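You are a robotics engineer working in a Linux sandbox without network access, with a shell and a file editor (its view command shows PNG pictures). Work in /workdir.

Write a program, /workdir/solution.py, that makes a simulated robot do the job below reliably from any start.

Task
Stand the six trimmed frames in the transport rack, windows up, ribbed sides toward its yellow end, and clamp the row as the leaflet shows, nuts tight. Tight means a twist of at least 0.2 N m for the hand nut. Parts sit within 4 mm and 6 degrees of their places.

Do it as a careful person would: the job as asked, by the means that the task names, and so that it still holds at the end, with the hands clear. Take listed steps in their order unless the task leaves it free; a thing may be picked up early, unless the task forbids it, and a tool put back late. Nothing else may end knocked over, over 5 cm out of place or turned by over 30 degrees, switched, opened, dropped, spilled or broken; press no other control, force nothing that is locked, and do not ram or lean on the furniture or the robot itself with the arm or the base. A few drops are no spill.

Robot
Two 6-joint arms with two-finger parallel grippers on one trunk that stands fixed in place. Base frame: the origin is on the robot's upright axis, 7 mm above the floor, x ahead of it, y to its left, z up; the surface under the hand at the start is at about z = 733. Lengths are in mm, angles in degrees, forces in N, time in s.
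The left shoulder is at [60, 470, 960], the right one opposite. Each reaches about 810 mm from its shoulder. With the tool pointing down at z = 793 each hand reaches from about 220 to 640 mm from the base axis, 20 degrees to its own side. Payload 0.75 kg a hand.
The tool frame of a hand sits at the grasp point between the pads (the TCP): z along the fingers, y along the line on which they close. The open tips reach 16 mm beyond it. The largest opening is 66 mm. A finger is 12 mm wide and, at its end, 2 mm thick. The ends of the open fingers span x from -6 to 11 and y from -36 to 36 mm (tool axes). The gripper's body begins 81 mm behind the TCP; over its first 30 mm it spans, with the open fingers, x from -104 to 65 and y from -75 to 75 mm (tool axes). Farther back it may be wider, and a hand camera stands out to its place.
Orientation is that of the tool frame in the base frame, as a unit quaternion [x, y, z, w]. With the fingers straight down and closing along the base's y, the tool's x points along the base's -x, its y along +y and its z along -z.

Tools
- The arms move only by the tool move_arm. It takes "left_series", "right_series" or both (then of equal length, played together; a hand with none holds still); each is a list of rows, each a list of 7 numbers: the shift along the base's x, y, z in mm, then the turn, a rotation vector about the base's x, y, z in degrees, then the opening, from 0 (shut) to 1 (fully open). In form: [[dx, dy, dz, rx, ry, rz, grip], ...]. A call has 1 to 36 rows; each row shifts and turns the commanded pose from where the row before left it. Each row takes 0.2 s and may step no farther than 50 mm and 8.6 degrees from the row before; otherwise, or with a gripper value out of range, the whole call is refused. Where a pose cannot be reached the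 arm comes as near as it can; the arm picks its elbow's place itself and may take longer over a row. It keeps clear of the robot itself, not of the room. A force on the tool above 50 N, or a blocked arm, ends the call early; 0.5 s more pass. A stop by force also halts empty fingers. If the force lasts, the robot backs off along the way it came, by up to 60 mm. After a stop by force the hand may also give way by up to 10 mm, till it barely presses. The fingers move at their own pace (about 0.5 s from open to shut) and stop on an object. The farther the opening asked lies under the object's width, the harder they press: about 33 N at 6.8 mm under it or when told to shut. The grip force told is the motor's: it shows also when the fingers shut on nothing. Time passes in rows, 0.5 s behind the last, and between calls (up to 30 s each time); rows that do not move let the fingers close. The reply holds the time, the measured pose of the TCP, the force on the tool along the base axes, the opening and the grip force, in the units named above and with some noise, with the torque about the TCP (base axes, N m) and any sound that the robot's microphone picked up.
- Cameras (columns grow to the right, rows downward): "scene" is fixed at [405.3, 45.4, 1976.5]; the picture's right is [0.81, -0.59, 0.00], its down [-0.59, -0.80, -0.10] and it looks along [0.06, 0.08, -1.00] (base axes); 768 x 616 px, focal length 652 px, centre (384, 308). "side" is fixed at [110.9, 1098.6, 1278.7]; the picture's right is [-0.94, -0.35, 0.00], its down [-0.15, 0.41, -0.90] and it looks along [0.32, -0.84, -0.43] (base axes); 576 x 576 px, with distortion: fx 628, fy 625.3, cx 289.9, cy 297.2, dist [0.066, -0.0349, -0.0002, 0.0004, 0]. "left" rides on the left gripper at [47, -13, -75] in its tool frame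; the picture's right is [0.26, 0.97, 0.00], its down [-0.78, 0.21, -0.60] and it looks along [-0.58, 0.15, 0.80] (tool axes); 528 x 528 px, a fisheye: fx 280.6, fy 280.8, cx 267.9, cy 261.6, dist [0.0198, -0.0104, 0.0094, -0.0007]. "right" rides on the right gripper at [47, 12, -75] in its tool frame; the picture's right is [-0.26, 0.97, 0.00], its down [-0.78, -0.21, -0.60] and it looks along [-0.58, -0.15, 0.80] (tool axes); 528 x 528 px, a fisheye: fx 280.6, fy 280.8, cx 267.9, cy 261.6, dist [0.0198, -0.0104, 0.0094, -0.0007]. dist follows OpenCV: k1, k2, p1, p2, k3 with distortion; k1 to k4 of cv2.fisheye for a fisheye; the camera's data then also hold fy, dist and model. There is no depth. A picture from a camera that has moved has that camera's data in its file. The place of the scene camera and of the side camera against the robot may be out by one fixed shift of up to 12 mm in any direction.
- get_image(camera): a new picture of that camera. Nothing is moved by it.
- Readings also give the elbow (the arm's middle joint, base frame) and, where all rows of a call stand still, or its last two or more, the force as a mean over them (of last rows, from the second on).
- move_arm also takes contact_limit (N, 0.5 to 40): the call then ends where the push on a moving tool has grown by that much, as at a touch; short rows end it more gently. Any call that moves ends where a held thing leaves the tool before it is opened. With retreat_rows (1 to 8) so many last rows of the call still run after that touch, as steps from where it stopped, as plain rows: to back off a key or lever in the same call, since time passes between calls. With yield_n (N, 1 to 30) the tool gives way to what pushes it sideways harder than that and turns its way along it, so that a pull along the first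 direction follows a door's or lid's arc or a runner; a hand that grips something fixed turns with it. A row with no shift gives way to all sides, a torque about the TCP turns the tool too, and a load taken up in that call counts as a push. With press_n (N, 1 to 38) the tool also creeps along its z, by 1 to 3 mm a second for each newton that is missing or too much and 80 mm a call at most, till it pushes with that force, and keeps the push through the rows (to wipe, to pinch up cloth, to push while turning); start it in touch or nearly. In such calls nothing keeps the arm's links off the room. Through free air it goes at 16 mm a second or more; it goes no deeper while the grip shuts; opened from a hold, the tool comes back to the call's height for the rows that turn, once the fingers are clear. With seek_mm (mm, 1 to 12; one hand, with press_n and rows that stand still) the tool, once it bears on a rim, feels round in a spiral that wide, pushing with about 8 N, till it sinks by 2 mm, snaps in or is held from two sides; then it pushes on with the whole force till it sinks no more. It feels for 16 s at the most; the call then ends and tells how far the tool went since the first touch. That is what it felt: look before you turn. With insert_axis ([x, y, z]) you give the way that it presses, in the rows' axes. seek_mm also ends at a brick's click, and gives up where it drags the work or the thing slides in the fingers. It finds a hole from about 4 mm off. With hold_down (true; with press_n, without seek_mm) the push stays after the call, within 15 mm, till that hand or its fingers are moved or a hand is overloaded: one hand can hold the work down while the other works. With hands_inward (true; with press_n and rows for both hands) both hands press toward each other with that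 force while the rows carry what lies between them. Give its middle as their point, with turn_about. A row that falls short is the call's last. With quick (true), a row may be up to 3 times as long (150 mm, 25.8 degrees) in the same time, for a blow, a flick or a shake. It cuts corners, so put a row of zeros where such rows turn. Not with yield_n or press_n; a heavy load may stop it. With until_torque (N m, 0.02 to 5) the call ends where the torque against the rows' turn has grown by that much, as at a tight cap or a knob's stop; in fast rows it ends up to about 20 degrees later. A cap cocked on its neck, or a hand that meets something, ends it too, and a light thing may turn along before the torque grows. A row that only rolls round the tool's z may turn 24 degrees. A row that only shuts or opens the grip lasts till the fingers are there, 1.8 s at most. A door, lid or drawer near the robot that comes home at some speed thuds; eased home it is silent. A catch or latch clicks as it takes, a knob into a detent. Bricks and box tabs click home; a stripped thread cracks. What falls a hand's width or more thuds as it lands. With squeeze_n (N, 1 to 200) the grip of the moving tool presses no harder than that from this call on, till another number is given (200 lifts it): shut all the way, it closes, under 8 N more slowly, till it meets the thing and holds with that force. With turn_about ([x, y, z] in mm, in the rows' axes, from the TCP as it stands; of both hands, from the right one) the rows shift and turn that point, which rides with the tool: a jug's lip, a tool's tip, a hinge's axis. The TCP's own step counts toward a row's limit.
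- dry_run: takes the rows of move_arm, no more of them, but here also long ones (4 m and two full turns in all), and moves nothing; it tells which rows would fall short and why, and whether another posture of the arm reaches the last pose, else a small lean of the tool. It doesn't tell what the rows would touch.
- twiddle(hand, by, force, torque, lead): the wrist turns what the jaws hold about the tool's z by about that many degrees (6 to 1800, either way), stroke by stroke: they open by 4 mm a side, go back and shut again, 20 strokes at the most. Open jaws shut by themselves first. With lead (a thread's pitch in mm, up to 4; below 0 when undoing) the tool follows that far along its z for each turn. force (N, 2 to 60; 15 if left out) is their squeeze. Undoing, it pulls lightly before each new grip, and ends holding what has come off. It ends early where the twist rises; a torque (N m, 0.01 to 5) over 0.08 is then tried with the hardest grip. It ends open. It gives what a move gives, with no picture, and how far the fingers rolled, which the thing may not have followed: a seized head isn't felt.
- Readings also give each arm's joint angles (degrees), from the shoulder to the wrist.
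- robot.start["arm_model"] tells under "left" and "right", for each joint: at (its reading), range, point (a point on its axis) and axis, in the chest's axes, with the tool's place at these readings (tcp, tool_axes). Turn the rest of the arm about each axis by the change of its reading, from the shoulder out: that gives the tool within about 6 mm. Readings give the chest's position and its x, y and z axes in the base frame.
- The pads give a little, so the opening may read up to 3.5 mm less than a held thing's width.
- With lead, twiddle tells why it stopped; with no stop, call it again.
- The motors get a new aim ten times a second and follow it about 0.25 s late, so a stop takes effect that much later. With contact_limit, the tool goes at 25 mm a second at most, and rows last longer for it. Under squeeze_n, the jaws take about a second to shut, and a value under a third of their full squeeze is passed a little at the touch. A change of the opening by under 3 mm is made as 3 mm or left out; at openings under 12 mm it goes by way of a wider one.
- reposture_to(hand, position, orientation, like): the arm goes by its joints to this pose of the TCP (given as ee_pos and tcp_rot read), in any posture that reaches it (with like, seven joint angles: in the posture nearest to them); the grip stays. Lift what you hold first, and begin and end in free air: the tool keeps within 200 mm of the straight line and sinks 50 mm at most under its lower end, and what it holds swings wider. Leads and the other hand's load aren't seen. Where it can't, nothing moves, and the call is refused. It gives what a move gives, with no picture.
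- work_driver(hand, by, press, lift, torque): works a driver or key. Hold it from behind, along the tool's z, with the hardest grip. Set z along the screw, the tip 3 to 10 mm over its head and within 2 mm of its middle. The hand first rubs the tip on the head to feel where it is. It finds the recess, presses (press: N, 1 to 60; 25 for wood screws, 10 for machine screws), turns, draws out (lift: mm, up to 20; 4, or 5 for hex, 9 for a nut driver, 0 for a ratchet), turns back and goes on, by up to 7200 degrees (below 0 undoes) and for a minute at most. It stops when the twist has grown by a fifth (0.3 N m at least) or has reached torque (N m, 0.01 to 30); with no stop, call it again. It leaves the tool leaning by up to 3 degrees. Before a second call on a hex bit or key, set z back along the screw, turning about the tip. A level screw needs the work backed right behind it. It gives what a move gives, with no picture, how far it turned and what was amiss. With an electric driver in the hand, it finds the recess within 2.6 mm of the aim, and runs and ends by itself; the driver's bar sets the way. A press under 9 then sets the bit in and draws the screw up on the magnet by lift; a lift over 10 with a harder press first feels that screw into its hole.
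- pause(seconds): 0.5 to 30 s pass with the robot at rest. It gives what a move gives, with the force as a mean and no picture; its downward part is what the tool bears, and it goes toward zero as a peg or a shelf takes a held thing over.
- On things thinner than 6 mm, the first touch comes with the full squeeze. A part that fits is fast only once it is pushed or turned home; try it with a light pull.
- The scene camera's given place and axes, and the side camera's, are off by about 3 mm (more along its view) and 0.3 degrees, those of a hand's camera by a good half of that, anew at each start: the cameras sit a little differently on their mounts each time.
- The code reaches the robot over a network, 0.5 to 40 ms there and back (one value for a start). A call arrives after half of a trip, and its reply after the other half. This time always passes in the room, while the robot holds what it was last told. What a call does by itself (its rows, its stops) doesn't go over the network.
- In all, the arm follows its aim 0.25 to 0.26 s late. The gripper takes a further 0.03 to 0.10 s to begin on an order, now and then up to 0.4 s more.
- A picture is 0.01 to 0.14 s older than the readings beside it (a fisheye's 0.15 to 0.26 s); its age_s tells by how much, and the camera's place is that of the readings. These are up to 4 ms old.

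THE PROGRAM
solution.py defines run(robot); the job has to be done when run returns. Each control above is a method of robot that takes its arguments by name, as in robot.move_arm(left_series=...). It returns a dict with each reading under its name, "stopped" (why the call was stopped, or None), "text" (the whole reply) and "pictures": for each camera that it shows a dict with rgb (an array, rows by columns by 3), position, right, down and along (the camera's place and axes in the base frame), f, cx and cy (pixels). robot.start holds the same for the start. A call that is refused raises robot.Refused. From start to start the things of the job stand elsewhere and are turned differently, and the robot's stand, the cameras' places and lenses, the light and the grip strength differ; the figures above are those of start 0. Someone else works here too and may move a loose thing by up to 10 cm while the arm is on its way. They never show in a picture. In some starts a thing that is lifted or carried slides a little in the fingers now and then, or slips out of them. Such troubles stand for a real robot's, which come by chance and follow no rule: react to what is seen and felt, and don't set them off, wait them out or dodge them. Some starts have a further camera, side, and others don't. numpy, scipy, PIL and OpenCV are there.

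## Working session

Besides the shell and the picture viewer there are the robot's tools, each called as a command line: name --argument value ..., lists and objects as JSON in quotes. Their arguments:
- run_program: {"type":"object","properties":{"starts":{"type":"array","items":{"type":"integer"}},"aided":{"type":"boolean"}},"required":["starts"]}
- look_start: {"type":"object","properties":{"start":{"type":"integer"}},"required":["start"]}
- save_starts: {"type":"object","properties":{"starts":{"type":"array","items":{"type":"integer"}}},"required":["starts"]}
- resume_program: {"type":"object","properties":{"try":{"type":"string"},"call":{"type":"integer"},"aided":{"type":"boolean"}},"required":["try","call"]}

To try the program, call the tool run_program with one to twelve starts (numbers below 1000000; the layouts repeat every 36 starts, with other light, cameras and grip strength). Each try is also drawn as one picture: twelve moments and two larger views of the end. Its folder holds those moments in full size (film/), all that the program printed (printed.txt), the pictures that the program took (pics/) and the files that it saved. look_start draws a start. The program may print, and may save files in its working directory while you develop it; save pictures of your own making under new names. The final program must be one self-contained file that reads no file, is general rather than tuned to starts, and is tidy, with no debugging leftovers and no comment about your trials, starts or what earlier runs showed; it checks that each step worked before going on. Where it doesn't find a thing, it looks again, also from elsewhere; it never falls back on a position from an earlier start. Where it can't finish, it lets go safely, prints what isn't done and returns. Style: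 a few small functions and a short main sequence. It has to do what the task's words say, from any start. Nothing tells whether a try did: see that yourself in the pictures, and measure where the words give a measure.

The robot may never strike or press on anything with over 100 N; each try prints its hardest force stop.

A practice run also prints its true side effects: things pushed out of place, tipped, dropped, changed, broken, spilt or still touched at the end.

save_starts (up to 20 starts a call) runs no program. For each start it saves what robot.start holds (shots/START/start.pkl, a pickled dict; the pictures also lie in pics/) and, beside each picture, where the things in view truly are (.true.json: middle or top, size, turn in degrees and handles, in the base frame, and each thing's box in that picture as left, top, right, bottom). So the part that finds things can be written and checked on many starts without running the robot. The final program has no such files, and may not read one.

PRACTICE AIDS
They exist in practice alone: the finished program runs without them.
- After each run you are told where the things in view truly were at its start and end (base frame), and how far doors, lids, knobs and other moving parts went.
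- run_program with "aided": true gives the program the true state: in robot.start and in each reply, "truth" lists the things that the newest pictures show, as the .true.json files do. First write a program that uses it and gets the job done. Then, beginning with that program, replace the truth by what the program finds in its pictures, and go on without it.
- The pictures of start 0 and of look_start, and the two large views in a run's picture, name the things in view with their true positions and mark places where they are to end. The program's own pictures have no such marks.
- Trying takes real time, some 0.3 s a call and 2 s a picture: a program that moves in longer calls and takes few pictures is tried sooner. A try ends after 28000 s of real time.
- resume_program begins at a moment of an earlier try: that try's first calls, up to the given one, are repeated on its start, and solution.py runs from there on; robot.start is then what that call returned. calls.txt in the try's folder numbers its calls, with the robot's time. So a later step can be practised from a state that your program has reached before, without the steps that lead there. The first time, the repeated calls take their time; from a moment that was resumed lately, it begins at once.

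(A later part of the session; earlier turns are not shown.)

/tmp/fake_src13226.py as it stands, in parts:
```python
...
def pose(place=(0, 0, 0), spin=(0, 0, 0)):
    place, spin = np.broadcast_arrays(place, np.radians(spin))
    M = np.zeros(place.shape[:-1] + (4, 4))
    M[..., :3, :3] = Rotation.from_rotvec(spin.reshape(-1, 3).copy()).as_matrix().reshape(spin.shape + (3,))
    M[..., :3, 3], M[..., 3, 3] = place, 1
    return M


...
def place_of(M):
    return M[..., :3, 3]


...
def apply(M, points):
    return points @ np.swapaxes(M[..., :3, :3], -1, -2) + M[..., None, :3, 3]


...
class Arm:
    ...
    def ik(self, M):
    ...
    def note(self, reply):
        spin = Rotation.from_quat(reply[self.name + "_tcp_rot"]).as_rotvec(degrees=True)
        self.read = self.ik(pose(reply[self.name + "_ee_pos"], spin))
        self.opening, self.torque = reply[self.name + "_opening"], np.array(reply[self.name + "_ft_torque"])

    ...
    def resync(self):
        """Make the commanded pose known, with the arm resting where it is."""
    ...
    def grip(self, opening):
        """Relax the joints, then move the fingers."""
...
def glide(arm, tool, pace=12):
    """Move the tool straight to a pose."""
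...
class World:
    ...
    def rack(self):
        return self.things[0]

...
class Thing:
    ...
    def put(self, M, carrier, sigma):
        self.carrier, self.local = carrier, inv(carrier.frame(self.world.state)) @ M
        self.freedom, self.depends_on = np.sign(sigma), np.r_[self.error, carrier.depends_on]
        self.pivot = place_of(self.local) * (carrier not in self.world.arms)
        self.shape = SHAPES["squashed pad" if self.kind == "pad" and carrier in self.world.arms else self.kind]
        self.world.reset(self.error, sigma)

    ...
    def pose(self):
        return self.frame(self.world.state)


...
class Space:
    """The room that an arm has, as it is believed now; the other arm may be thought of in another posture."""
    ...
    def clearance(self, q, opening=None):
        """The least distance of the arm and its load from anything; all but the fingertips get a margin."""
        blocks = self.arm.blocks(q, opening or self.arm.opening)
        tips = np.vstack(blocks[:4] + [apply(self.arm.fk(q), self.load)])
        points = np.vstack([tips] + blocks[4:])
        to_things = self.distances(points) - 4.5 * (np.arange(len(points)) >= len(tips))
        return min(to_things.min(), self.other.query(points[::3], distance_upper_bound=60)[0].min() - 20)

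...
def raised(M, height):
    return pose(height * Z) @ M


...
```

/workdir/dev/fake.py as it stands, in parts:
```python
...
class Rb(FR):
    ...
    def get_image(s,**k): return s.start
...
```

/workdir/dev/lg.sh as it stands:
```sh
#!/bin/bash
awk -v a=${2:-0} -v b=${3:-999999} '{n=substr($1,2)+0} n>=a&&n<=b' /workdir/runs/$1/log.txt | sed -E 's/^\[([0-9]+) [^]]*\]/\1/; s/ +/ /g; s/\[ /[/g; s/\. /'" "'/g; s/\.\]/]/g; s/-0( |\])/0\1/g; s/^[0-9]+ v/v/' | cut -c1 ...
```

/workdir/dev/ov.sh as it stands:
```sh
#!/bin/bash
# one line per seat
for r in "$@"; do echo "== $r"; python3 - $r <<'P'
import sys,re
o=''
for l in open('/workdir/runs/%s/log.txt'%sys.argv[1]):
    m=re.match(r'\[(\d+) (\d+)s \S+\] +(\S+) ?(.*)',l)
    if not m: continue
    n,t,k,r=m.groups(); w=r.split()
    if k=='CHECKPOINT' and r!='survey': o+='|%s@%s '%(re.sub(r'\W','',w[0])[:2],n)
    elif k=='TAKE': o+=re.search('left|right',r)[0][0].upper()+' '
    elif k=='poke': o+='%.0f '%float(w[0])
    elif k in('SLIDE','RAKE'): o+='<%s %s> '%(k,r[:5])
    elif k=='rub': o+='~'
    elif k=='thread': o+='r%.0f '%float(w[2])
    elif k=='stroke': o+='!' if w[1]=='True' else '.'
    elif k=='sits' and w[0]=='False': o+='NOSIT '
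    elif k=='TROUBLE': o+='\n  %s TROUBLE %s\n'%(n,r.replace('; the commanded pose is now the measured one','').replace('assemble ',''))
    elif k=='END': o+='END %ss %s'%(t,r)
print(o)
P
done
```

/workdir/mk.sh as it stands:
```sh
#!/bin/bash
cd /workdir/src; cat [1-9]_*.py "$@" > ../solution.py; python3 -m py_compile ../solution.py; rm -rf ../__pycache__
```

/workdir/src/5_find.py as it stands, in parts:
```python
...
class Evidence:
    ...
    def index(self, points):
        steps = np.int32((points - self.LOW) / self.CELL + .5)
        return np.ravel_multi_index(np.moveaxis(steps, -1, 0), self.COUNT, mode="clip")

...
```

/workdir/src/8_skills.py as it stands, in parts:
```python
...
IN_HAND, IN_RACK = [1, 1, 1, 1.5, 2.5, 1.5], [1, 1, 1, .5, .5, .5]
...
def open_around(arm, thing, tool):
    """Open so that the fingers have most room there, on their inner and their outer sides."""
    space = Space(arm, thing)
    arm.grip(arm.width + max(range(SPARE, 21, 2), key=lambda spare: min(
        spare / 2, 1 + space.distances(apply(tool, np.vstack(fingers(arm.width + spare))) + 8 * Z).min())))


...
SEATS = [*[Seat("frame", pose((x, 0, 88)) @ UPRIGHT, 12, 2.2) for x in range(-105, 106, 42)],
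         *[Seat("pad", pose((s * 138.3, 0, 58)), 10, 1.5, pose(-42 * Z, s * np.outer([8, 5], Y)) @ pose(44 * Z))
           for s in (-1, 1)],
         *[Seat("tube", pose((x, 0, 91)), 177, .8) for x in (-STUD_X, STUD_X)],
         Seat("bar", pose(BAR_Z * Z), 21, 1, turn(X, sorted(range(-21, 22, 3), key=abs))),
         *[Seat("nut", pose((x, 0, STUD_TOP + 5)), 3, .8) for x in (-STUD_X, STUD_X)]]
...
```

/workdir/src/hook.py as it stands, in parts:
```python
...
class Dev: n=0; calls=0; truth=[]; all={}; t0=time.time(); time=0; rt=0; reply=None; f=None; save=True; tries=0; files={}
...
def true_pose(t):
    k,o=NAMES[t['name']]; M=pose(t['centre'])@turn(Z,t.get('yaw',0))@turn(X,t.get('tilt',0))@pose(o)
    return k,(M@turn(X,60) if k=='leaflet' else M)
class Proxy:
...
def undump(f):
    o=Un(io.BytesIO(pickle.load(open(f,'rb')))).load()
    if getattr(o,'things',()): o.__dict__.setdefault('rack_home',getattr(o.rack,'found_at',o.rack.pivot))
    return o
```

```bash
cd /workdir && cat src/exp4.py; cat src/4_vision.py
```

```text
def lay(world,kind,way):
    t=[t for t in world.all(kind) if not t.seat][0]; examine(t); h=min(takes_of(t).values(),key=first); take(t,h); arm=h.arm
    global resting
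    r=resting; resting=lambda k,*a:r(k,*way)
    P=stopovers(t,15000); resting=r
    wh,c,hs,T=draw_holds(t,[hold_of(arm)],raised(P,70))
    for k in np.argsort(c):
        if Space(arm).clearance(arm.ik(T[k]))>5: break
    go(arm,T[k]); log('LAY',t.pose.round(1).tolist()); expect_fallen(arm); arm.held=None; arm.grip(50); travel(arm,AWAY)
_fill=fill
def fill(w,s):
    if s.kind=='pad' and not hasattr(Dev,'laid'):
        Dev.laid=1; lay(w,'pad',(70,0,Y)); lay(w,'tube',(70,)); raise Trouble('laid')
    if s.kind=='bar': raise RuntimeError
    _fill(w,s)
# ---------------------------------------------------------------- what is believed, and pictures

JITTER, POOR_FIT, GOOD_FIT = np.array([.3, .3, .3, .08, .08, .08]), .37, .68


class World:
    """The robot, the things, and a Gaussian belief about everything that is not known exactly."""

    def __init__(self, robot):
        self.robot, self.things, self.colours, self.last_shot = robot, [], COLOURS.copy(), {}
        self.state, self.cov, self.setbacks = np.zeros(0), np.zeros((0, 0)), 0
        self.height = self.depends_on = self.unknowns([10])
        self.scene_error = self.unknowns([6, 6, 8, .3, .3, .3])
        self.jitters = [self.unknowns(JITTER) for _ in range(3)]
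        self.arms = [Arm(self, "left"), Arm(self, "right")]
        self.pose_errors = [self.unknowns(np.zeros(6)) for _ in range(17)]
        self.first_cov = self.cov.copy()

    def unknowns(self, sigma):
        index = len(self.state) + np.arange(len(sigma))
        self.state, self.cov = np.pad(self.state, (0, len(sigma))), np.pad(self.cov, (0, len(sigma)))
        self.reset(index, sigma)
        return index

    def reset(self, index, sigma):
        self.state[index] = self.cov[index] = self.cov[:, index] = 0
        self.loosen(index, sigma)

    def loosen(self, index, sigma):
        self.cov[index, index] += np.square(sigma) + 1e-8

    def frame(self, state):
        """The table top."""
        return pose((740 + state[..., self.height]) * Z)

    @property
    def table(self):
        return self.frame(self.state)

    @property
    def rack(self):
        return self.things[0]

    def all(self, kind):
        return [thing for thing in self.things if thing.kind == kind]

    def solids(self, without=None):
        fixed = [(SHAPES["table"], self.table), (SHAPES["platform"], pose())]
        return fixed + [(thing.shape, thing.pose) for thing in self.things if thing is not without]


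class Thing:
    """A rigid thing that rests on the table or rides on the rack or in a hand."""

    def __init__(self, world, kind, M, sigma):
        self.world, self.kind, self.seat = world, kind, None
        self.error = next(error for error in world.pose_errors if all(error is not t.error for t in world.things))
        self.put(M, world, sigma)
        world.things.append(self)

    def put(self, M, carrier, sigma):
        self.carrier, self.local = carrier, inv(carrier.frame(self.world.state)) @ M
        self.freedom, self.depends_on = np.sign(sigma), np.r_[self.error, carrier.depends_on]
        self.pivot = place_of(self.local) * (carrier not in self.world.arms)
        self.shape = SHAPES["squashed pad" if self.kind == "pad" and carrier in self.world.arms else self.kind]
        self.world.reset(self.error, sigma)

    def doubt(self, shift, angle):
        self.world.loosen(self.error, self.freedom * np.repeat([shift, angle], 3))

    def frame(self, state):
        error = pose(self.pivot + state[..., self.error[:3]], state[..., self.error[3:]]) @ pose(-self.pivot)
        return self.carrier.frame(state) @ error @ self.local

    @property
    def pose(self):
        return self.frame(self.world.state)


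class Shot:
    """A picture with its lens and the arms' postures."""

    def __init__(self, world, arm=None):
        name, at_rest = arm.name if arm else "scene", world.robot.pause(seconds=.5)
        for one in world.arms:
            one.note(at_rest)
        data = world.robot.get_image(camera=name)["pictures"][name]
        self.world, self.arm, self.rgb = world, arm, cv2.GaussianBlur(np.float32(data["rgb"]), (0, 0), .7)
        self.focal, self.centre = np.array([data["f"], data.get("fy", data["f"])]), np.array([data["cx"], data["cy"]])
        self.bulge = [*data["dist"][::-1], 1] if arm else None
        self.told = pose(data["position"], spin_of(np.transpose([data["right"], data["down"], data["along"]])))
        self.postures = {one: (one.read, one.opening) for one in world.arms}
        self.jitter, world.last_shot[arm] = world.jitters[0], self
        self.clear = self.clear_view()

    def imagined(self, q):
        """What this hand's camera would take in from another posture."""
        view, arm = copy.copy(self), self.arm
        view.postures = {arm: (q - arm.offsets, 66), arm.other: (arm.other.read, arm.other.opening)}
        view.clear = view.clear_view()
        return view

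    def distance(self, M):
        """From the hand's camera; the scene camera counts as near to everything."""
        return gap(self.pose, M)[0] if self.arm else 0

    def blurred(self, sigma):
        return cv2.GaussianBlur(self.rgb, (0, 0), sigma)

    def frame(self, state):
        if self.arm:
            error = state[..., self.arm.mount_error]
            nominal = self.arm.fk(self.postures[self.arm][0] + state[..., self.arm.joint_error]) @ self.arm.mount
        else:
            error, nominal = state[..., self.world.scene_error], self.told
        error = error + state[..., self.jitter]
        return nominal @ pose(error[..., :3], error[..., 3:])

    @property
    def pose(self):
        return self.frame(self.world.state)

    def project(self, points):
        """Pixels of points in the camera's frame."""
        radius = np.hypot(points[..., 0], points[..., 1]) + 1e-9
        angle = np.arctan2(radius, points[..., 2]).clip(0, 1.5)
        size = angle * np.polyval(self.bulge, angle ** 2) if self.arm else np.tan(angle)
        return self.centre + self.focal * points[..., :2] * (size / radius)[..., None]

    def pixels(self, points):
        return self.project(apply(inv(self.pose), points))

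    def clear_view(self):
        """1 where neither an arm nor the rim of the lens is in the way."""
        mask = np.full(self.rgb.shape[:2], not self.arm, np.uint8)
        cv2.circle(mask, self.centre.astype(int).tolist(), 295, 1, -1)
        to_camera = inv(self.pose)
        for arm, (read, opening) in self.postures.items():
            for block in arm.blocks(read + arm.offsets, opening):
                local = apply(to_camera, block)
                local = local[(unit(local)[:, 2] > .4) & (local[:, 2] > 12)]
                if len(local):
                    cv2.fillConvexPoly(mask, cv2.convexHull(np.int32(self.project(local))), 0)
        return cv2.erode(mask, np.ones((11, 11)), borderValue=0)


def lookup(image, pixels):
    flat = np.float32(pixels).reshape(-1, 2)
    rows = np.pad(flat, ((0, 512 - len(flat) % 512), (0, 0))).reshape(-1, 512, 2)
    values = cv2.remap(image, rows, None, cv2.INTER_LINEAR).reshape(-1, *image.shape[2:])
    return values[:len(flat)].reshape(pixels.shape[:-1] + image.shape[2:])


def first_hit(solids, eye, points):
    """Depth and paint of what is seen from the eye toward each point."""
    rays = unit(points - eye)
    depth, paint = np.full(len(rays), 1e5), np.full(len(rays), WALL)
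    for shape, M in solids:
        new_depth, new_paint = shape.hit((eye - place_of(M)) @ M[:3, :3], rays @ M[:3, :3])
        depth, paint = np.minimum(depth, new_depth), np.where(new_depth < depth, new_paint, paint)
    return depth, paint


def visible_edges(thing, eye, solids):
    """Edge points of a thing between two paints, neither a black face that mirrors: places, sideways steps, paints."""
    M = thing.pose
    local_eye = (eye - place_of(M)) @ M[:3, :3]
    points, along = thing.shape.edges(local_eye, np.clip(norm(local_eye) / 55, 2, 7))
    distance = norm(points - local_eye, axis=1)
    aside = np.cross(along, unit(points - local_eye))
    steep, aside = norm(aside, axis=1) > .2, unit(aside) * (distance[:, None] / 280).clip(0, 2)
    probes = apply(M, np.vstack([points, points + aside, points - aside]))
    depth, paint = (v.reshape(3, -1) for v in first_hit(solids, eye, probes))
    mirrors = (paint[1:] == BLACK) & (depth[1:] < distance - 3 * norm(aside, axis=1))
    keep = steep & (depth[0] > distance - .5) & (paint[1] != paint[2]) & ~mirrors.any(0)
    return points[keep], aside[keep], paint[1:, keep]


class Outline:
    """The edges of one thing as one picture should show them; near edges are measured in larger pixels."""

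    def __init__(self, shot, thing, solids):
        world, eye, self.shot, self.thing = shot.world, place_of(shot.pose), shot, thing
        self.points, aside, paints = visible_edges(thing, eye, solids)
        places = apply(thing.pose, np.array([self.points, self.points + aside]))
        (here, beside), (a, b) = shot.pixels(places), world.colours[paints]
        self.contrast = unit(unit(a) - unit(b) + (a - b) / norm(a + b, axis=1, keepdims=True))
        self.normals = unit(beside - here) * (180 / norm(places[0] - eye, axis=1, keepdims=True)).clip(1, 3)
        self.shiny = (paints == STEEL).any(0)
        seen = np.flatnonzero((lookup(shot.clear, here) > 0) & (a != b).any(1))
        self.keep(np.sort(seen[np.unique(np.c_[here // 4, self.normals > 0][seen], axis=0, return_index=True)[1]]))
        camera = np.r_[shot.arm.joint_error, shot.arm.mount_error] if shot.arm else world.scene_error
        self.index = np.unique(np.r_[camera, thing.depends_on, shot.jitter])
        self.trust = 1 / (.5 + len(self.points) / 120)

    def keep(self, some):
        self.points, self.normals = self.points[some], self.normals[some]
        self.contrast, self.shiny = self.contrast[some], self.shiny[some]

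    def pixels(self, state):
        return self.shot.project(apply(inv(self.shot.frame(state)) @ self.thing.frame(state), self.points))

    def slopes(self, state):
        """How far each edge moves across itself, in pixels, per unit of each unknown."""
        result = np.zeros((len(self.points), len(state)))
        moved = self.pixels(state + .01 * np.eye(len(state))[self.index]) - self.pixels(state)
        result[:, self.index] = ((moved * self.normals).sum(2) / (self.normals ** 2).sum(1)).T / .01
        return result

    def strength(self, image, pixels, width):
        step = lookup(image, pixels + width * self.normals) - lookup(image, pixels - width * self.normals)
        return np.where(self.shiny, .6 * norm(step, axis=-1), (step * self.contrast).sum(-1))

    def match(self, reach):
        """For each edge point: how far off the picture's edge lies, and whether there is one."""
        shifts, pixels = np.arange(-reach - 1, reach + 1.1, .5), self.pixels(self.shot.world.state)
        profile = self.strength(self.shot.rgb, pixels + shifts[:, None, None] * self.normals, 1)
        peaks = profile[2:-2] * (profile[2:-2] >= np.maximum(profile[1:-3], profile[3:-1]))
        best = (peaks * np.exp(-.5 * (shifts[2:-2, None] / reach) ** 2)).argmax(0) + 2
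        before, peak, after = (profile[best + d, np.arange(len(best))] for d in (-2, 0, 2))
        fraction = np.clip(.5 * (after - before) / (2 * peak - before - after).clip(1e-6), -.5, .5)
        return shifts[best] + fraction, peaks.max(0) > 6

    def fitting(self):
        miss, found = self.match(4)
        return found & (abs(miss) < 1.3)


def outlines_of(shots, things):
    solids = shots[0].world.solids()
    outlines = (Outline(shot, thing, solids) for shot in shots for thing in things)
    return [outline for outline in outlines if len(outline.points) >= 8]


def fitting_edges(shots, things):
    return np.concatenate([[], *[outline.fitting() for outline in outlines_of(shots, things)]])


def hunt(shots, things):
    """Shift the belief to where the things fit the blurred pictures best, by a narrowing random search."""
    world, outlines = shots[0].world, outlines_of(shots, things)
    if not outlines:
        return
    total, (variances, axes) = sum(len(o.points) for o in outlines), np.linalg.eigh(world.cov)
    for outline in outlines:
        outline.keep(slice(None, None, 1 + total // 300))
    root, slopes = axes * np.sqrt(variances.clip(0)), np.vstack([o.slopes(world.state) for o in outlines])
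    _, sizes, ways = np.linalg.svd(slopes @ root / len(slopes) ** .5, full_matrices=False)
    root, spread = root @ ways[sizes > .2].T, norm(sizes)
    best, scale = np.zeros((1, root.shape[1])), 1.2
    while scale * spread > 1:
        blur, count = np.clip(scale * spread / 3, 1, 6), int(np.clip(250 * scale * spread, 500, 4000))
        draws = np.vstack([best, RNG.choice(best, count) + scale * RNG.normal(size=(count, root.shape[1]))])
        strengths = [o.strength(o.shot.blurred(blur), o.pixels(world.state + draws @ root.T), blur) for o in outlines]
        cost = (.003 + .5 / total) * (draws ** 2).sum(1) - np.tanh(np.hstack(strengths) / 30).mean(1)
        best, scale = np.pad(draws[np.argsort(cost)[:10]], ((0, 3), (0, 0))), scale * .55
    world.state = world.state + root @ best[0]


def fit_edges(world, outlines, prior, reach):
    """One robust Kalman step from the prior; returns the covariance that goes with it."""
    if not outlines:
        world.state = prior
        return world.cov
    slopes = np.vstack([o.slopes(world.state) for o in outlines])
    miss, found = np.hstack([o.match(reach) for o in outlines])
    trust = found * np.concatenate([np.full(len(o.points), o.trust) for o in outlines])
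    target, left = miss + slopes @ (world.state - prior), miss
    for _ in range(5):
        weighted = slopes.T * trust / (1 + (3 * left / reach) ** 2)
        cov = np.linalg.solve(np.eye(len(prior)) + world.cov @ (weighted @ slopes), world.cov)
        step = cov @ (weighted @ target)
        left = target - slopes @ step
    world.state = prior + step
    return (cov + cov.T) / 2


def absorb(shots, focus=()):
    """Improve the belief by up to three pictures, after a search for the things in focus."""
    world = shots[0].world
    for shot, jitter in zip(shots, world.jitters):
        shot.jitter = jitter
        world.reset(jitter, JITTER)
    for thing in world.things:
        thing.doubt(.12, .04)
    prior = world.state.copy()
    hunt(shots, focus)
    fit_edges(world, outlines_of(shots, world.things), prior, 5)
    outlines = outlines_of(shots, world.things)
    for reach in (3, 2, 2):
        cov = fit_edges(world, outlines, prior, reach)
        outlines = [outline for outline in outlines if outline.fitting().mean() > POOR_FIT]
    world.cov = cov


def spot(shots, thing, doubts, least=POOR_FIT):
    """Absorb pictures, starting over with the next doubt about the thing until it fits; returns the fit, 0 to 1."""
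    world, results = thing.world, []
    before, group = (world.state, world.cov), [one for one in world.things if thing in (one, one.carrier)]
    for attempt, doubt in enumerate(doubts):
        world.state, world.cov = map(np.copy, before)
        thing.doubt(*doubt)
        absorb(shots, group)
        fit = np.mean([.5, *fitting_edges(shots, group)])
        results.append((fit - .1 * attempt, fit, world.state, world.cov))
        if fit > GOOD_FIT:
            break
    _, fit, *after = max(results, key=first)
    world.state, world.cov = after if fit > least else before
    return fit
```

```bash
cd /workdir && cat > src/exp7.py <<'E'
def run(robot):
    robot=Proxy(robot); Dev.save=False
    w,shots,thing,doubts,*_=undump('/workdir/runs/048_start465/v0187_8.rec'); w.robot=robot; _spot(shots,thing,doubts)
    a=w.arms[0]
    for x in w.arms: x.note(robot.start)
    def st(tag):
        T=robot.get_image(camera='left')['truth']; T+=robot.get_image(camera='right')['truth']
        R=true_pose([t for t in T if 'rack' in t['name']][0])[1]
        F={tuple(t['centre']):t for t in T if 'frame' in t['name'] and abs(apply(inv(R),np.array([t['centre']]))[0,1])<40 and abs(apply(inv(R),np.array([t['centre']]))[0,0])<130}
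        print(tag,place_of(inv(w.rack.pose)@a.tool).round(1),a.opening,[(apply(inv(R),np.array([t['centre']]))[0].round(1).tolist(),t['yaw'],t.get('tilt',0)) for t in F.values()])
    print((inv(w.rack.pose)@a.tool)[:3,:3].T.round(2).tolist(), a.width, a.jaws)
    st('start'); a.resync(); st('sync')
    tool=a.tool
    a.grip(22); st('open')
    thing.put(w.rack.pose@SEATS[1].local,w.rack,IN_RACK); a.held=None
    depth = next((d for d in (8, 6) if Space(a, thing).clearance(a.ik(raised(tool, -d))) > -2), 4); print(depth)
    glide(a,raised(tool,-depth)); st('dip')
    glide(a,tool); st('rise')
    open_around(a,thing,tool); st('wide')
    for d in (6,12,18,27,45):
        glide(a,tool@pose(-d*Z)); st('back')
E
./mk.sh hook.py exp7.py
```

```text
(no output)
```

resume_program --try "048_start465" --call 197 --aided true

```text
start 465: the program ran to its end; ended at 361 s after 32 calls; force stops 0; side effects: none; picture: runs/049_start465/film.png
truly, at the start (base frame, mm): transport rack middle [589.0, 53.0, 829.0], turned -84.0 degrees; trimmed frame middle [574.0, 294.0, 809.0], turned -2.0 degrees; trimmed frame middle [559.0, 363.0, 809.0], turned 178.0 degrees; trimmed frame middle [605.0, 422.0, 809.0], turned -4.0 degrees; trimmed frame middle [577.0, 490.0, 809.0], turned -180.0 degrees; trimmed frame middle [401.0, -274.0, 752.0], turned 94.0 degrees; trimmed frame middle [637.0, -307.0, 752.0], turned 131.0 degrees; foam pad middle [419.0, 171.0, 779.0], turned -8.0 degrees; spacer tube middle [402.0, 507.0, 822.0], turned -86.0 degrees; foam pad middle [410.0, -66.0, 779.0], turned 3.0 degrees; spacer tube middle [406.0, 447.0, 822.0], turned -86.0 degrees; hold-down bar middle [340.0, 40.0, 742.0], turned -94.0 degrees; hand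 nut middle [406.0, 311.0, 742.0], turned -95.0 degrees; hand nut middle [733.0, 490.0, 742.0], turned 150.0 degrees; peg board middle [404.0, 477.0, 754.0], turned -86.0 degrees
truly, at the end (base frame, mm): transport rack middle [589.0, 53.0, 829.0], turned -84.0 degrees; trimmed frame middle [574.0, 156.0, 822.0], turned 6.0 degrees; trimmed frame middle [578.0, 114.0, 822.0], turned 6.0 degrees; trimmed frame middle [605.0, 422.0, 809.0], turned -4.0 degrees; trimmed frame middle [577.0, 490.0, 809.0], turned -180.0 degrees; trimmed frame middle [401.0, -274.0, 752.0], turned 94.0 degrees; trimmed frame middle [637.0, -307.0, 752.0], turned 131.0 degrees; foam pad middle [419.0, 171.0, 779.0], turned -8.0 degrees; spacer tube middle [402.0, 507.0, 822.0], turned -86.0 degrees; foam pad middle [410.0, -66.0, 779.0], turned 3.0 degrees; spacer tube middle [406.0, 447.0, 822.0], turned -86.0 degrees; hold-down bar middle [340.0, 40.0, 742.0], turned -94.0 degrees; hand nut middle [406.0, 311.0, 742.0], turned -95.0 degrees; hand nut middle [733.0, 490.0, 742.0], turned 150.0 degrees; leaflet middle [872.0, 52.0, 867.0], turned -91.0 degrees; peg board middle [404.0, 477.0, 754.0], turned -86.0 degrees
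[[0.01, 0.85, 0.52], [1.0, 0.0, -0.01], [-0.01, 0.52, -0.85]] 16.0 0.0
start [-72.1  -2.7 151.7] 16.2 [([-104.0, -4.2, 88.0], 6.0, 90), ([-61.8, -4.6, 88.0], 6.0, 90)]
sync [-72.1  -2.5 152.8] 16.2 [([-104.0, -4.2, 88.0], 6.0, 90), ([-61.8, -4.6, 89.0], 6.0, 91)]
open [-71.6  -2.7 152.7] 22.1 [([-104.0, -4.2, 88.0], 6.0, 90), ([-61.8, -4.6, 88.0], 6.0, 90)]
8
dip [-71.8  -1.4 146.3] 22.1 [([-104.0, -4.2, 88.0], 6.0, 90), ([-61.8, -4.6, 88.0], 6.0, 90)]
rise [-69.9  -0.8 158.6] 22.4 [([-104.0, -4.2, 88.0], 6.0, 90), ([-61.8, -4.6, 88.0], 6.0, 90)]
wide [-69.6   0.  159. ] 30.4 [([-104.0, -4.2, 88.0], 6.0, 90), ([-61.8, -4.6, 88.0], 6.0, 90)]
back [-71.3  -4.6 159.7] 30.4 [([-104.0, -4.2, 88.0], 6.0, 90), ([-61.8, -4.6, 88.0], 6.0, 90)]
back [-71.   -8.2 165. ] 30.4 [([-104.0, -4.2, 88.0], 6.0, 90), ([-61.8, -4.6, 88.0], 6.0, 90)]
back [-70.6 -11.8 169.9] 30.4 [([-104.0, -4.2, 88.0], 6.0, 90), ([-61.8, -4.6, 88.0], 6.0, 90)]
back [-69.9 -16.6 178.9] 30.4 [([-104.0, -4.2, 88.0], 6.0, 90), ([-61.8, -4.6, 88.0], 6.0, 90)]
back [-70.6 -26.4 193.2] 30.4 [([-104.0, -4.2, 88.0], 6.0, 90), ([-61.8, -4.6, 88.0], 6.0, 90)]
```

```bash
cd /workdir && python3 - <<'E'
s=open('src/exp7.py').read()
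i=s.index("    st('start')")
open('src/exp8.py','w').write(s[:i]+"    st('start'); print(robot.start['left_ft_force'])\n")
E
./mk.sh hook.py exp8.py
```

```text
(no output)
```

resume_program --try "048_start465" --call 201 --aided true

```text
start 465: the program ran to its end; ended at 353 s after 2 calls; force stops 0; side effects: row frame is still touched; picture: runs/050_start465/film.png
truly, at the start (base frame, mm): transport rack middle [589.0, 53.0, 829.0], turned -84.0 degrees; trimmed frame middle [574.0, 294.0, 809.0], turned -2.0 degrees; trimmed frame middle [559.0, 363.0, 809.0], turned 178.0 degrees; trimmed frame middle [605.0, 422.0, 809.0], turned -4.0 degrees; trimmed frame middle [577.0, 490.0, 809.0], turned -180.0 degrees; trimmed frame middle [401.0, -274.0, 752.0], turned 94.0 degrees; trimmed frame middle [637.0, -307.0, 752.0], turned 131.0 degrees; foam pad middle [419.0, 171.0, 779.0], turned -8.0 degrees; spacer tube middle [402.0, 507.0, 822.0], turned -86.0 degrees; foam pad middle [410.0, -66.0, 779.0], turned 3.0 degrees; spacer tube middle [406.0, 447.0, 822.0], turned -86.0 degrees; hold-down bar middle [340.0, 40.0, 742.0], turned -94.0 degrees; hand nut middle [406.0, 311.0, 742.0], turned -95.0 degrees; hand nut middle [733.0, 490.0, 742.0], turned 150.0 degrees; peg board middle [404.0, 477.0, 754.0], turned -86.0 degrees
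truly, at the end (base frame, mm): transport rack middle [589.0, 53.0, 829.0], turned -84.0 degrees; trimmed frame middle [574.0, 156.0, 822.0], turned 6.0 degrees; trimmed frame middle [577.0, 117.0, 825.0], turned 6.0 degrees; trimmed frame middle [605.0, 422.0, 809.0], turned -4.0 degrees; trimmed frame middle [577.0, 490.0, 809.0], turned -180.0 degrees; trimmed frame middle [401.0, -274.0, 752.0], turned 94.0 degrees; trimmed frame middle [637.0, -307.0, 752.0], turned 131.0 degrees; foam pad middle [419.0, 171.0, 779.0], turned -8.0 degrees; spacer tube middle [402.0, 507.0, 822.0], turned -86.0 degrees; foam pad middle [410.0, -66.0, 779.0], turned 3.0 degrees; spacer tube middle [406.0, 447.0, 822.0], turned -86.0 degrees; hold-down bar middle [340.0, 40.0, 742.0], turned -94.0 degrees; hand nut middle [406.0, 311.0, 742.0], turned -95.0 degrees; hand nut middle [733.0, 490.0, 742.0], turned 150.0 degrees; leaflet middle [872.0, 52.0, 867.0], turned -91.0 degrees; peg board middle [404.0, 477.0, 754.0], turned -86.0 degrees
[[0.01, 0.86, 0.51], [1.0, -0.01, -0.01], [-0.01, 0.51, -0.86]] 16.0 0.0
start [-69.2  -4.3 150.6] 30.4 [([-104.0, -4.2, 88.0], 6.0, 90), ([-64.9, -5.2, 91.0], 6.0, 90)]
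[-10.2, 9.7, -3.6]
```

```bash
cd /workdir && ls runs/050_start465/pics runs/050_start465/film; cat dev/pz.py; python3 - <<'E'
import cv2,glob,numpy as np
fs=sorted(glob.glob('/workdir/runs/050_start465/pics/*.png'))[-2:]
ims=[cv2.resize((255*(cv2.imread(f)/255)**.5).astype(np.uint8),None,fx=1.6,fy=1.6,interpolation=cv2.INTER_CUBIC) for f in fs]
print(fs); cv2.imwrite('/tmp/m.png',np.hstack(ims))
E
```

```text
runs/050_start465/film:
00_345s.png
01_345s.png
02_345s.png
03_345s.png
04_345s.png
05_345s.png
06_353s.png
07_353s.png
08_353s.png
09_353s.png
10_353s.png
11_353s.png

runs/050_start465/pics:
235_left.json
235_left.png
236_right.json
236_right.png
import sys,glob,cv2,numpy as np,os
r=sys.argv[1]; S=int(os.environ.get('S',660)); C=int(os.environ.get('C',3)); ims=[]
for n in sys.argv[2:]:
    f=glob.glob(f'/workdir/runs/{r}/pics/%03d_*.png'%int(n))[0]
    im=cv2.resize((255*(cv2.imread(f)/255)**.5).astype(np.uint8)[:400,40:490],(S,S*8//9),interpolation=cv2.INTER_CUBIC); cv2.putText(im,os.path.basename(f)[:-4],(4,16),0,.55,(0,255,255),2); ims.append(im)
ims+=[0*ims[0]]*(-len(ims)%C)
cv2.imwrite('/tmp/m.png',np.vstack([np.hstack(ims[i:i+C]) for i in range(0,len(ims),C)]))
['/workdir/runs/050_start465/pics/235_left.png', '/workdir/runs/050_start465/pics/236_right.png']
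```

View /tmp/m.png

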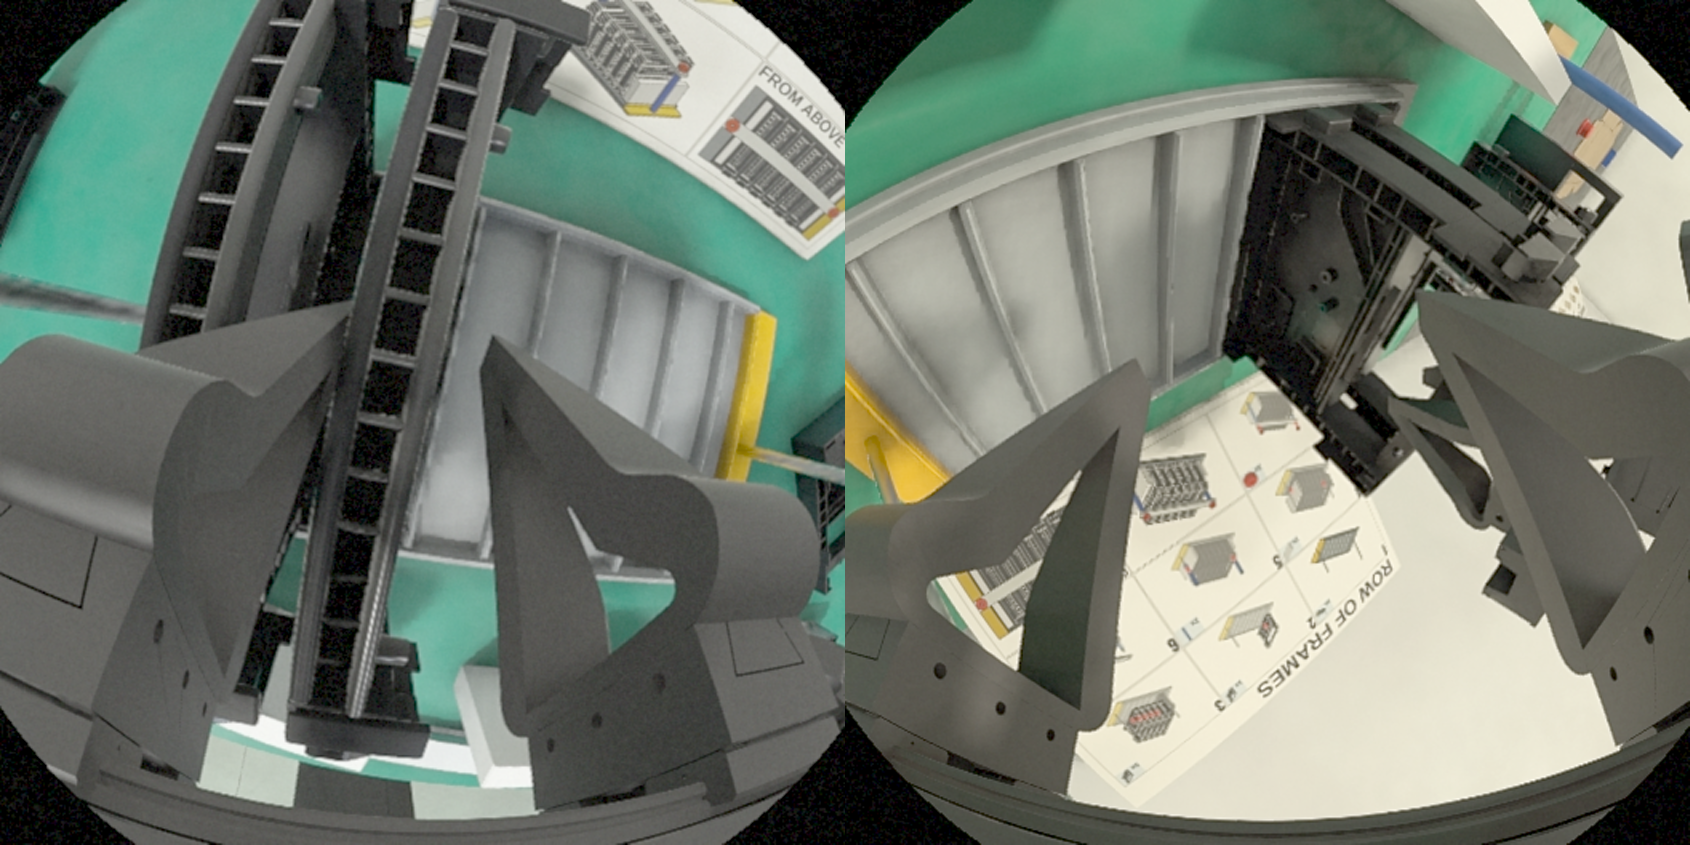

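```bash
cd /workdir && python3 - <<'E'
s=open('src/exp7.py').read()
i=s.index("    st('start')")
open('src/exp8.py','w').write(s[:i]+'''    st('start'); R=w.rack.pose[:3,:3]
    def mv(tag,d,g=30,n=2):
        r=robot.move_arm(left_series=[[*(R@np.array(d)/n).tolist(),0,0,0,g/66]]*n+[[0,0,0,0,0,0,g/66]]); a.note(r); st(tag+str(d)+str(r['left_ft_force']))
    exec(open('/workdir/dev/a.txt').read())
''')
E
cat > dev/a.txt <<'E'
mv('dip',(0,0,-4)); mv('dip',(0,0,-4)); mv('dip',(0,0,-4)); mv('dip',(0,0,-4)); mv('rise',(0,0,8)); mv('rise',(0,0,8)); mv('back',(0,-4,7)); mv('back',(0,-4,7)); mv('back',(0,-4,7))
E
./mk.sh hook.py exp8.py
```

```text
(no output)
```

resume_program --try "048_start465" --call 201 --aided true

```text
start 465: the program ran to its end; ended at 364 s after 29 calls; force stops 0; side effects: row frame is still touched; picture: runs/051_start465/film.png
truly, at the start (base frame, mm): transport rack middle [589.0, 53.0, 829.0], turned -84.0 degrees; trimmed frame middle [574.0, 294.0, 809.0], turned -2.0 degrees; trimmed frame middle [559.0, 363.0, 809.0], turned 178.0 degrees; trimmed frame middle [605.0, 422.0, 809.0], turned -4.0 degrees; trimmed frame middle [577.0, 490.0, 809.0], turned -180.0 degrees; trimmed frame middle [401.0, -274.0, 752.0], turned 94.0 degrees; trimmed frame middle [637.0, -307.0, 752.0], turned 131.0 degrees; foam pad middle [419.0, 171.0, 779.0], turned -8.0 degrees; spacer tube middle [402.0, 507.0, 822.0], turned -86.0 degrees; foam pad middle [410.0, -66.0, 779.0], turned 3.0 degrees; spacer tube middle [406.0, 447.0, 822.0], turned -86.0 degrees; hold-down bar middle [340.0, 40.0, 742.0], turned -94.0 degrees; hand nut middle [406.0, 311.0, 742.0], turned -95.0 degrees; hand nut middle [733.0, 490.0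, 742.0], turned 150.0 degrees; peg board middle [404.0, 477.0, 754.0], turned -86.0 degrees
truly, at the end (base frame, mm): transport rack middle [589.0, 53.0, 829.0], turned -84.0 degrees; trimmed frame middle [574.0, 156.0, 822.0], turned 6.0 degrees; trimmed frame middle [577.0, 116.0, 822.0], turned 6.0 degrees; trimmed frame middle [605.0, 422.0, 809.0], turned -4.0 degrees; trimmed frame middle [577.0, 490.0, 809.0], turned -180.0 degrees; trimmed frame middle [401.0, -274.0, 752.0], turned 94.0 degrees; trimmed frame middle [637.0, -307.0, 752.0], turned 131.0 degrees; foam pad middle [419.0, 171.0, 779.0], turned -8.0 degrees; spacer tube middle [402.0, 507.0, 822.0], turned -86.0 degrees; foam pad middle [410.0, -66.0, 779.0], turned 3.0 degrees; spacer tube middle [406.0, 447.0, 822.0], turned -86.0 degrees; hold-down bar middle [340.0, 40.0, 742.0], turned -94.0 degrees; hand nut middle [406.0, 311.0, 742.0], turned -95.0 degrees; hand nut middle [733.0, 490.0, 742.0], turned 150.0 degrees; leaflet middle [872.0, 52.0, 867.0], turned -91.0 degrees; peg board middle [404.0, 477.0, 754.0], turned -86.0 degrees
[[0.01, 0.86, 0.51], [1.0, -0.01, -0.01], [-0.01, 0.51, -0.86]] 16.0 0.0
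start [-69.2  -4.3 150.6] 30.4 [([-104.0, -4.2, 88.0], 6.0, 90), ([-64.9, -5.2, 91.0], 6.0, 90)]
dip(0, 0, -4)[6.0, -5.8, 1.3] [-68.8  -4.  150.7] 30.4 [([-104.0, -4.2, 88.0], 6.0, 90), ([-63.9, -5.3, 91.0], 6.0, 90)]
dip(0, 0, -4)[5.7, -6.1, 1.9] [-67.8  -3.4 151. ] 30.4 [([-104.0, -4.2, 88.0], 6.0, 90), ([-63.9, -5.3, 91.0], 6.0, 90)]
dip(0, 0, -4)[6.4, -6.0, 2.0] [-68.4  -3.5 147.5] 30.4 [([-104.0, -4.2, 88.0], 6.0, 90), ([-63.9, -5.3, 88.0], 6.0, 90)]
dip(0, 0, -4)[4.7, -4.3, 3.6] [-67.8  -2.6 147.9] 30.4 [([-104.0, -4.2, 88.0], 6.0, 90), ([-63.9, -5.3, 88.0], 6.0, 90)]
rise(0, 0, 8)[-4.0, 3.6, -1.6] [-68.7  -3.6 147.1] 30.4 [([-104.0, -4.2, 88.0], 6.0, 90), ([-63.9, -5.3, 88.0], 6.0, 90)]
rise(0, 0, 8)[-6.9, 6.4, -4.1] [-69.5  -4.4 150. ] 30.4 [([-104.0, -4.2, 88.0], 6.0, 90), ([-63.9, -5.3, 88.0], 6.0, 90)]
back(0, -4, 7)[11.0, -8.0, -4.1] [-68.5  -7.5 149.5] 30.4 [([-104.0, -4.2, 88.0], 6.0, 90), ([-63.9, -5.3, 88.0], 6.0, 90)]
back(0, -4, 7)[17.3, -13.6, -3.0] [-68.6 -10.4 156.7] 30.4 [([-104.0, -4.2, 88.0], 6.0, 90), ([-63.9, -5.3, 88.0], 6.0, 90)]
back(0, -4, 7)[14.0, -11.8, -3.5] [-68.  -14.4 163.8] 30.4 [([-104.0, -4.2, 88.0], 6.0, 90), ([-63.9, -5.3, 88.0], 6.0, 90)]
```

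```bash
cd /workdir && dev/ov.sh 048_start449 048_start450 048_start451 048_start455 048_start463; W=200 dev/lg.sh 048_start449 940 1010
```

```text
== 048_start449
|fr@55 L -0 |fr@113 L L 1 |fr@190 L 2 |fr@243 L L 0 |fr@325 R L 1 |fr@404 R -0 |pa@462 L L ~-1 |pa@540 R -1 |tu@595 L 1 |tu@658 L R ~1 <SLIDE [-30.> |ba@814 L ~19 ~1 |nu@894 L ~0 r-0 |nu@950 L R 
  1007 TROUBLE a nut is not where it should be @ put_in fetch take seize confirm
|nu@1063 R 0 r-0 |ti@1127 ..............!|ti@1376 .................!!|ti@1654 .!END 3073s cpu 433
== 048_start450
|fr@55 
  80 TROUBLE a frame is not where it should be @ put_in fetch choose examine confirm
|fr@135 L ~1 |fr@199 L R 16 0 L |fr@318 L ~9 1 |fr@408 L R 1 |fr@484 R -1 |fr@541 R 0 |pa@600 L ~0 |pa@664 R 0 |tu@725 L ~0 |tu@786 L R 1 |ba@923 R ~1 |nu@970 L ~0 r-0 |nu@1024 L 
  1057 TROUBLE a nut is not where it should be @ put_in fetch take seize confirm
|nu@1111 L R 0 r-0 |ti@1187 ..................!|ti@1472 .......!!|ti@1689 .!END 3185s cpu 530
== 048_start451
|fr@55 L -0 |fr@111 L ~0 |fr@174 L R -0 |fr@273 L R ~0 |fr@355 R -0 |fr@413 R 0 |pa@470 L -1 |pa@531 R ~-0 |tu@589 L ~0 |tu@652 L R ~2 |ba@768 R L 1 |nu@844 L 0 r-4 |nu@895 L R 
  1017 TROUBLE no hand gets a hold that lets a nut go in @ fill put_in fetch
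|nu@1092 R 
  1117 TROUBLE stopped in row 5 (right hand): the force on the tool passed its limit at 55 N (the readings are from after the stop) @ seize settle glide follow play
|nu@1173 R ~0 r-7 |ti@1228 .......!!|ti@1445 ....................!|ti@1724 .!END 3214s cpu 483
== 048_start455
|fr@55 L ~1 |fr@117 L R 16 ~0 |fr@213 L R ~1 |fr@290 L R 0 |fr@369 R 
  391 TROUBLE stopped in row 8 (right hand): the held thing left the tool @ fetch take glide follow play
|fr@446 R R -0 |fr@524 R -1 |pa@582 L -1 |pa@635 R -2 |tu@691 L ~0 |tu@750 L R ~~-0 |ba@878 R 1 |nu@928 L ~1 r-0 |nu@988 L R -1 r-4 |ti@1064 ...........................!|ti@1424 .......!!|ti@1640 .!END 3010s cpu 436
== 048_start463
|fr@55 R R 0 |fr@137 R R 2 |fr@228 L R 0 |fr@302 L -0 |fr@358 L ~1 |fr@417 L -0 |pa@479 R -1 |pa@535 L -1 |tu@589 L R ~0 |tu@689 L ~-0 |ba@808 R ~~10 ~1 |nu@886 
  914 TROUBLE a nut is not where it should be @ put_in fetch choose examine confirm
|nu@969 L R -0 r-2 |nu@1044 L ~0 r-0 |ti@1101 .......!!|ti@1314 .................!!|ti@1593 .
  1631 TROUBLE stopped in row 3 (right hand): the held thing left the tool @ tighten turn_nut follow play
!!END 3047s cpu 462
940 thread True rise -0.3
v0950_7 sits ll rack 0.85 moved 0.8 0.5 err [2.5 8.7 0.3 0 0 -0.5]
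v0950_8 sits ll nut 0.94 moved 0.1 0.3 err [-0.4 -0.8 -0.5 0 -0.4 0 ]
950 sits True [-168.4 -0.3 194.5] true [-168 0.4 195 ] 0 164.0
950 FILLED nut cpu 337 mem 326
950 CHECKPOINT ('nut', 168.0)
v0957_9 examine ll nut 0.97 moved 0.5 0.0 err [-1.4 -3.2 0 0 0 0 ]
957 TAKE nut [343 555 756] left at[0 0 2] z[0 0 -1] y[-0.3 0.9 0 ] c1.1 [-17 18 133 0 30 2]
v0962_0 approach l nut 0.97 moved 0.2 0.0 err [-1.3 -3 0 0 0 0 ]
v0968_1 take l nut 0.99 moved 0.5 0.2 err [-1.7 -3.1 -0.1 0.2 0.2 0 ]
968 taken open 28.8 off [0.9 -0.2 -0.5] [0 0.1 0.1]
968 EXCHANGE ('table', 3.3, [310.0, 56.0, 756.0], 'left at[1 1 3] z[0 0 -1] y[-0.6 0.8 0 ] c0.0', 'right at[0 0 3] z[0.2 0.4 -0.9] y[-0.9 0.4 0 ] c0.9')
v0974_2 carry l nut 0.99 moved 0.2 0.1 err [-0.4 -1 0.7 -1.1 -0.7 0 ]
978 TAKE nut [310 56 756] right at[0 0 3] z[0.2 0.4 -0.9] y[-0.9 0.4 0 ] c0.9 [65 44 87 -1 19 1]
v0985_3 approach r nut 0.01 moved 0.0 0.0 err None
v0992_4 take rr nut 0.01++ moved 0.0 0.0 err None
v1001_5 take rl nut 0.01++ moved 0.0 0.0 err None
v1007_6 take rl nut 0.01++ moved 0.0 0.0 err None
1007 TROUBLE a nut is not where it should be @ put_in fetch take seize confirm
1007 WITHDRAW left None
1008 WITHDRAW right None
1010 CHECKPOINT survey
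```

```bash
cd /workdir && W=200 dev/lg.sh 048_start450 1010 1060; echo; W=200 dev/lg.sh 048_start463 880 915; echo;  W=200 dev/lg.sh 048_start450 55 82
```

```text
v1012_1 insert r rack 0.83 moved 0.1 0.0 err [-2.2 1.9 -0.9 0 0 0.1]
1015 thread True rise -0.1
v1024_2 sits lr rack 0.82 moved 0.8 0.5 err [-1.7 2.3 -0.9 0 0 -0.3]
v1024_3 sits lr nut 0.98 moved 0.1 0.2 err [-0.6 -2 -0.2 0.2 -0.3 0 ]
1024 sits True [-168.5 -0.1 194.8] true [-167.9 1.9 195 ] 0 210.0
1024 FILLED nut cpu 433 mem 329
1024 CHECKPOINT ('nut', 168.0)
v1030_4 examine ll nut 0.99 moved 0.4 0.0 err [0.4 -6.5 0 0 0 0 ]
1030 TAKE nut [441 502 746] left at[0 0 2] z[0.1 0 -1 ] y[0 1 0] c1.3 [-5 27 117 1 31 -7]
v1038_5 approach l nut 0.01 moved 0.0 0.0 err None
v1045_6 take ll nut 0.01++ moved 0.0 0.0 err None
v1051_7 take ll nut 0.01++ moved 0.0 0.0 err None
v1057_8 take ll nut 0.01++ moved 0.0 0.0 err None
1057 TROUBLE a nut is not where it should be @ put_in fetch take seize confirm
1057 WITHDRAW left None
1058 WITHDRAW right None
1058 CHECKPOINT survey

v0886_9 sits rr rack 0.80 moved 0.4 0.1 err [1.2 -1.3 1.1 0 0 0.1]
v0886_0 sits rr bar 0.81 moved 0.1 0.0 err [-0.6 0.4 0.5 -0.1 0 0.1]
886 sits True [-0.6 0.4 171.5] true [0 0 171] 0 -180.0
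886 FILLED bar cpu 347 mem 326
886 CHECKPOINT ('nut', -168.0)
v0895_1 examine ll nut 0.01++ moved 0.0 0.0 err None
v0902_2 examine lr nut 0.01++ moved 0.0 0.0 err None
v0908_3 examine lr nut 0.01++ moved 0.0 0.0 err None
v0914_4 examine lr nut 0.01++ moved 0.0 0.0 err None
914 TROUBLE a nut is not where it should be @ put_in fetch choose examine confirm
914 WITHDRAW left None
915 WITHDRAW right None

v0055_1 look_around s rack 0.88 moved 9.4 2.0 err [-2.1 7.1 7.9 0 0 0.3]
55 FOUND ra3/0 ba1/0 pa1/0 pa1/0 bo2/0 nu1/0 nu2/0 le27/0 tu1/0 tu1/0 fr2/0 fr2/0 fr0/0 fr1/0 fr2/0 fr1/0
55 CHECKPOINT ('frame', -105.0)
61 try 14 0.41
61 try 48 0.54
v0061_2 examine lr frame 0.36++ moved 0.0 0.0 err [2.9 12.9 0 0 0 179.4]
v0067_3 examine lr frame 0.42++ moved 3.7 0.1 err [-0.5 15.1 0 0 0 179.4]
v0074_4 examine lr frame 0.37++ moved 0.5 0.0 err [-0.8 15.6 0 0 0 179.4]
v0080_5 examine lr frame 0.36++ moved 0.0 0.0 err [-0.8 15.6 0 0 0 179.4]
80 TROUBLE a frame is not where it should be @ put_in fetch choose examine confirm
80 WITHDRAW left None
81 WITHDRAW right None
82 CHECKPOINT survey
```

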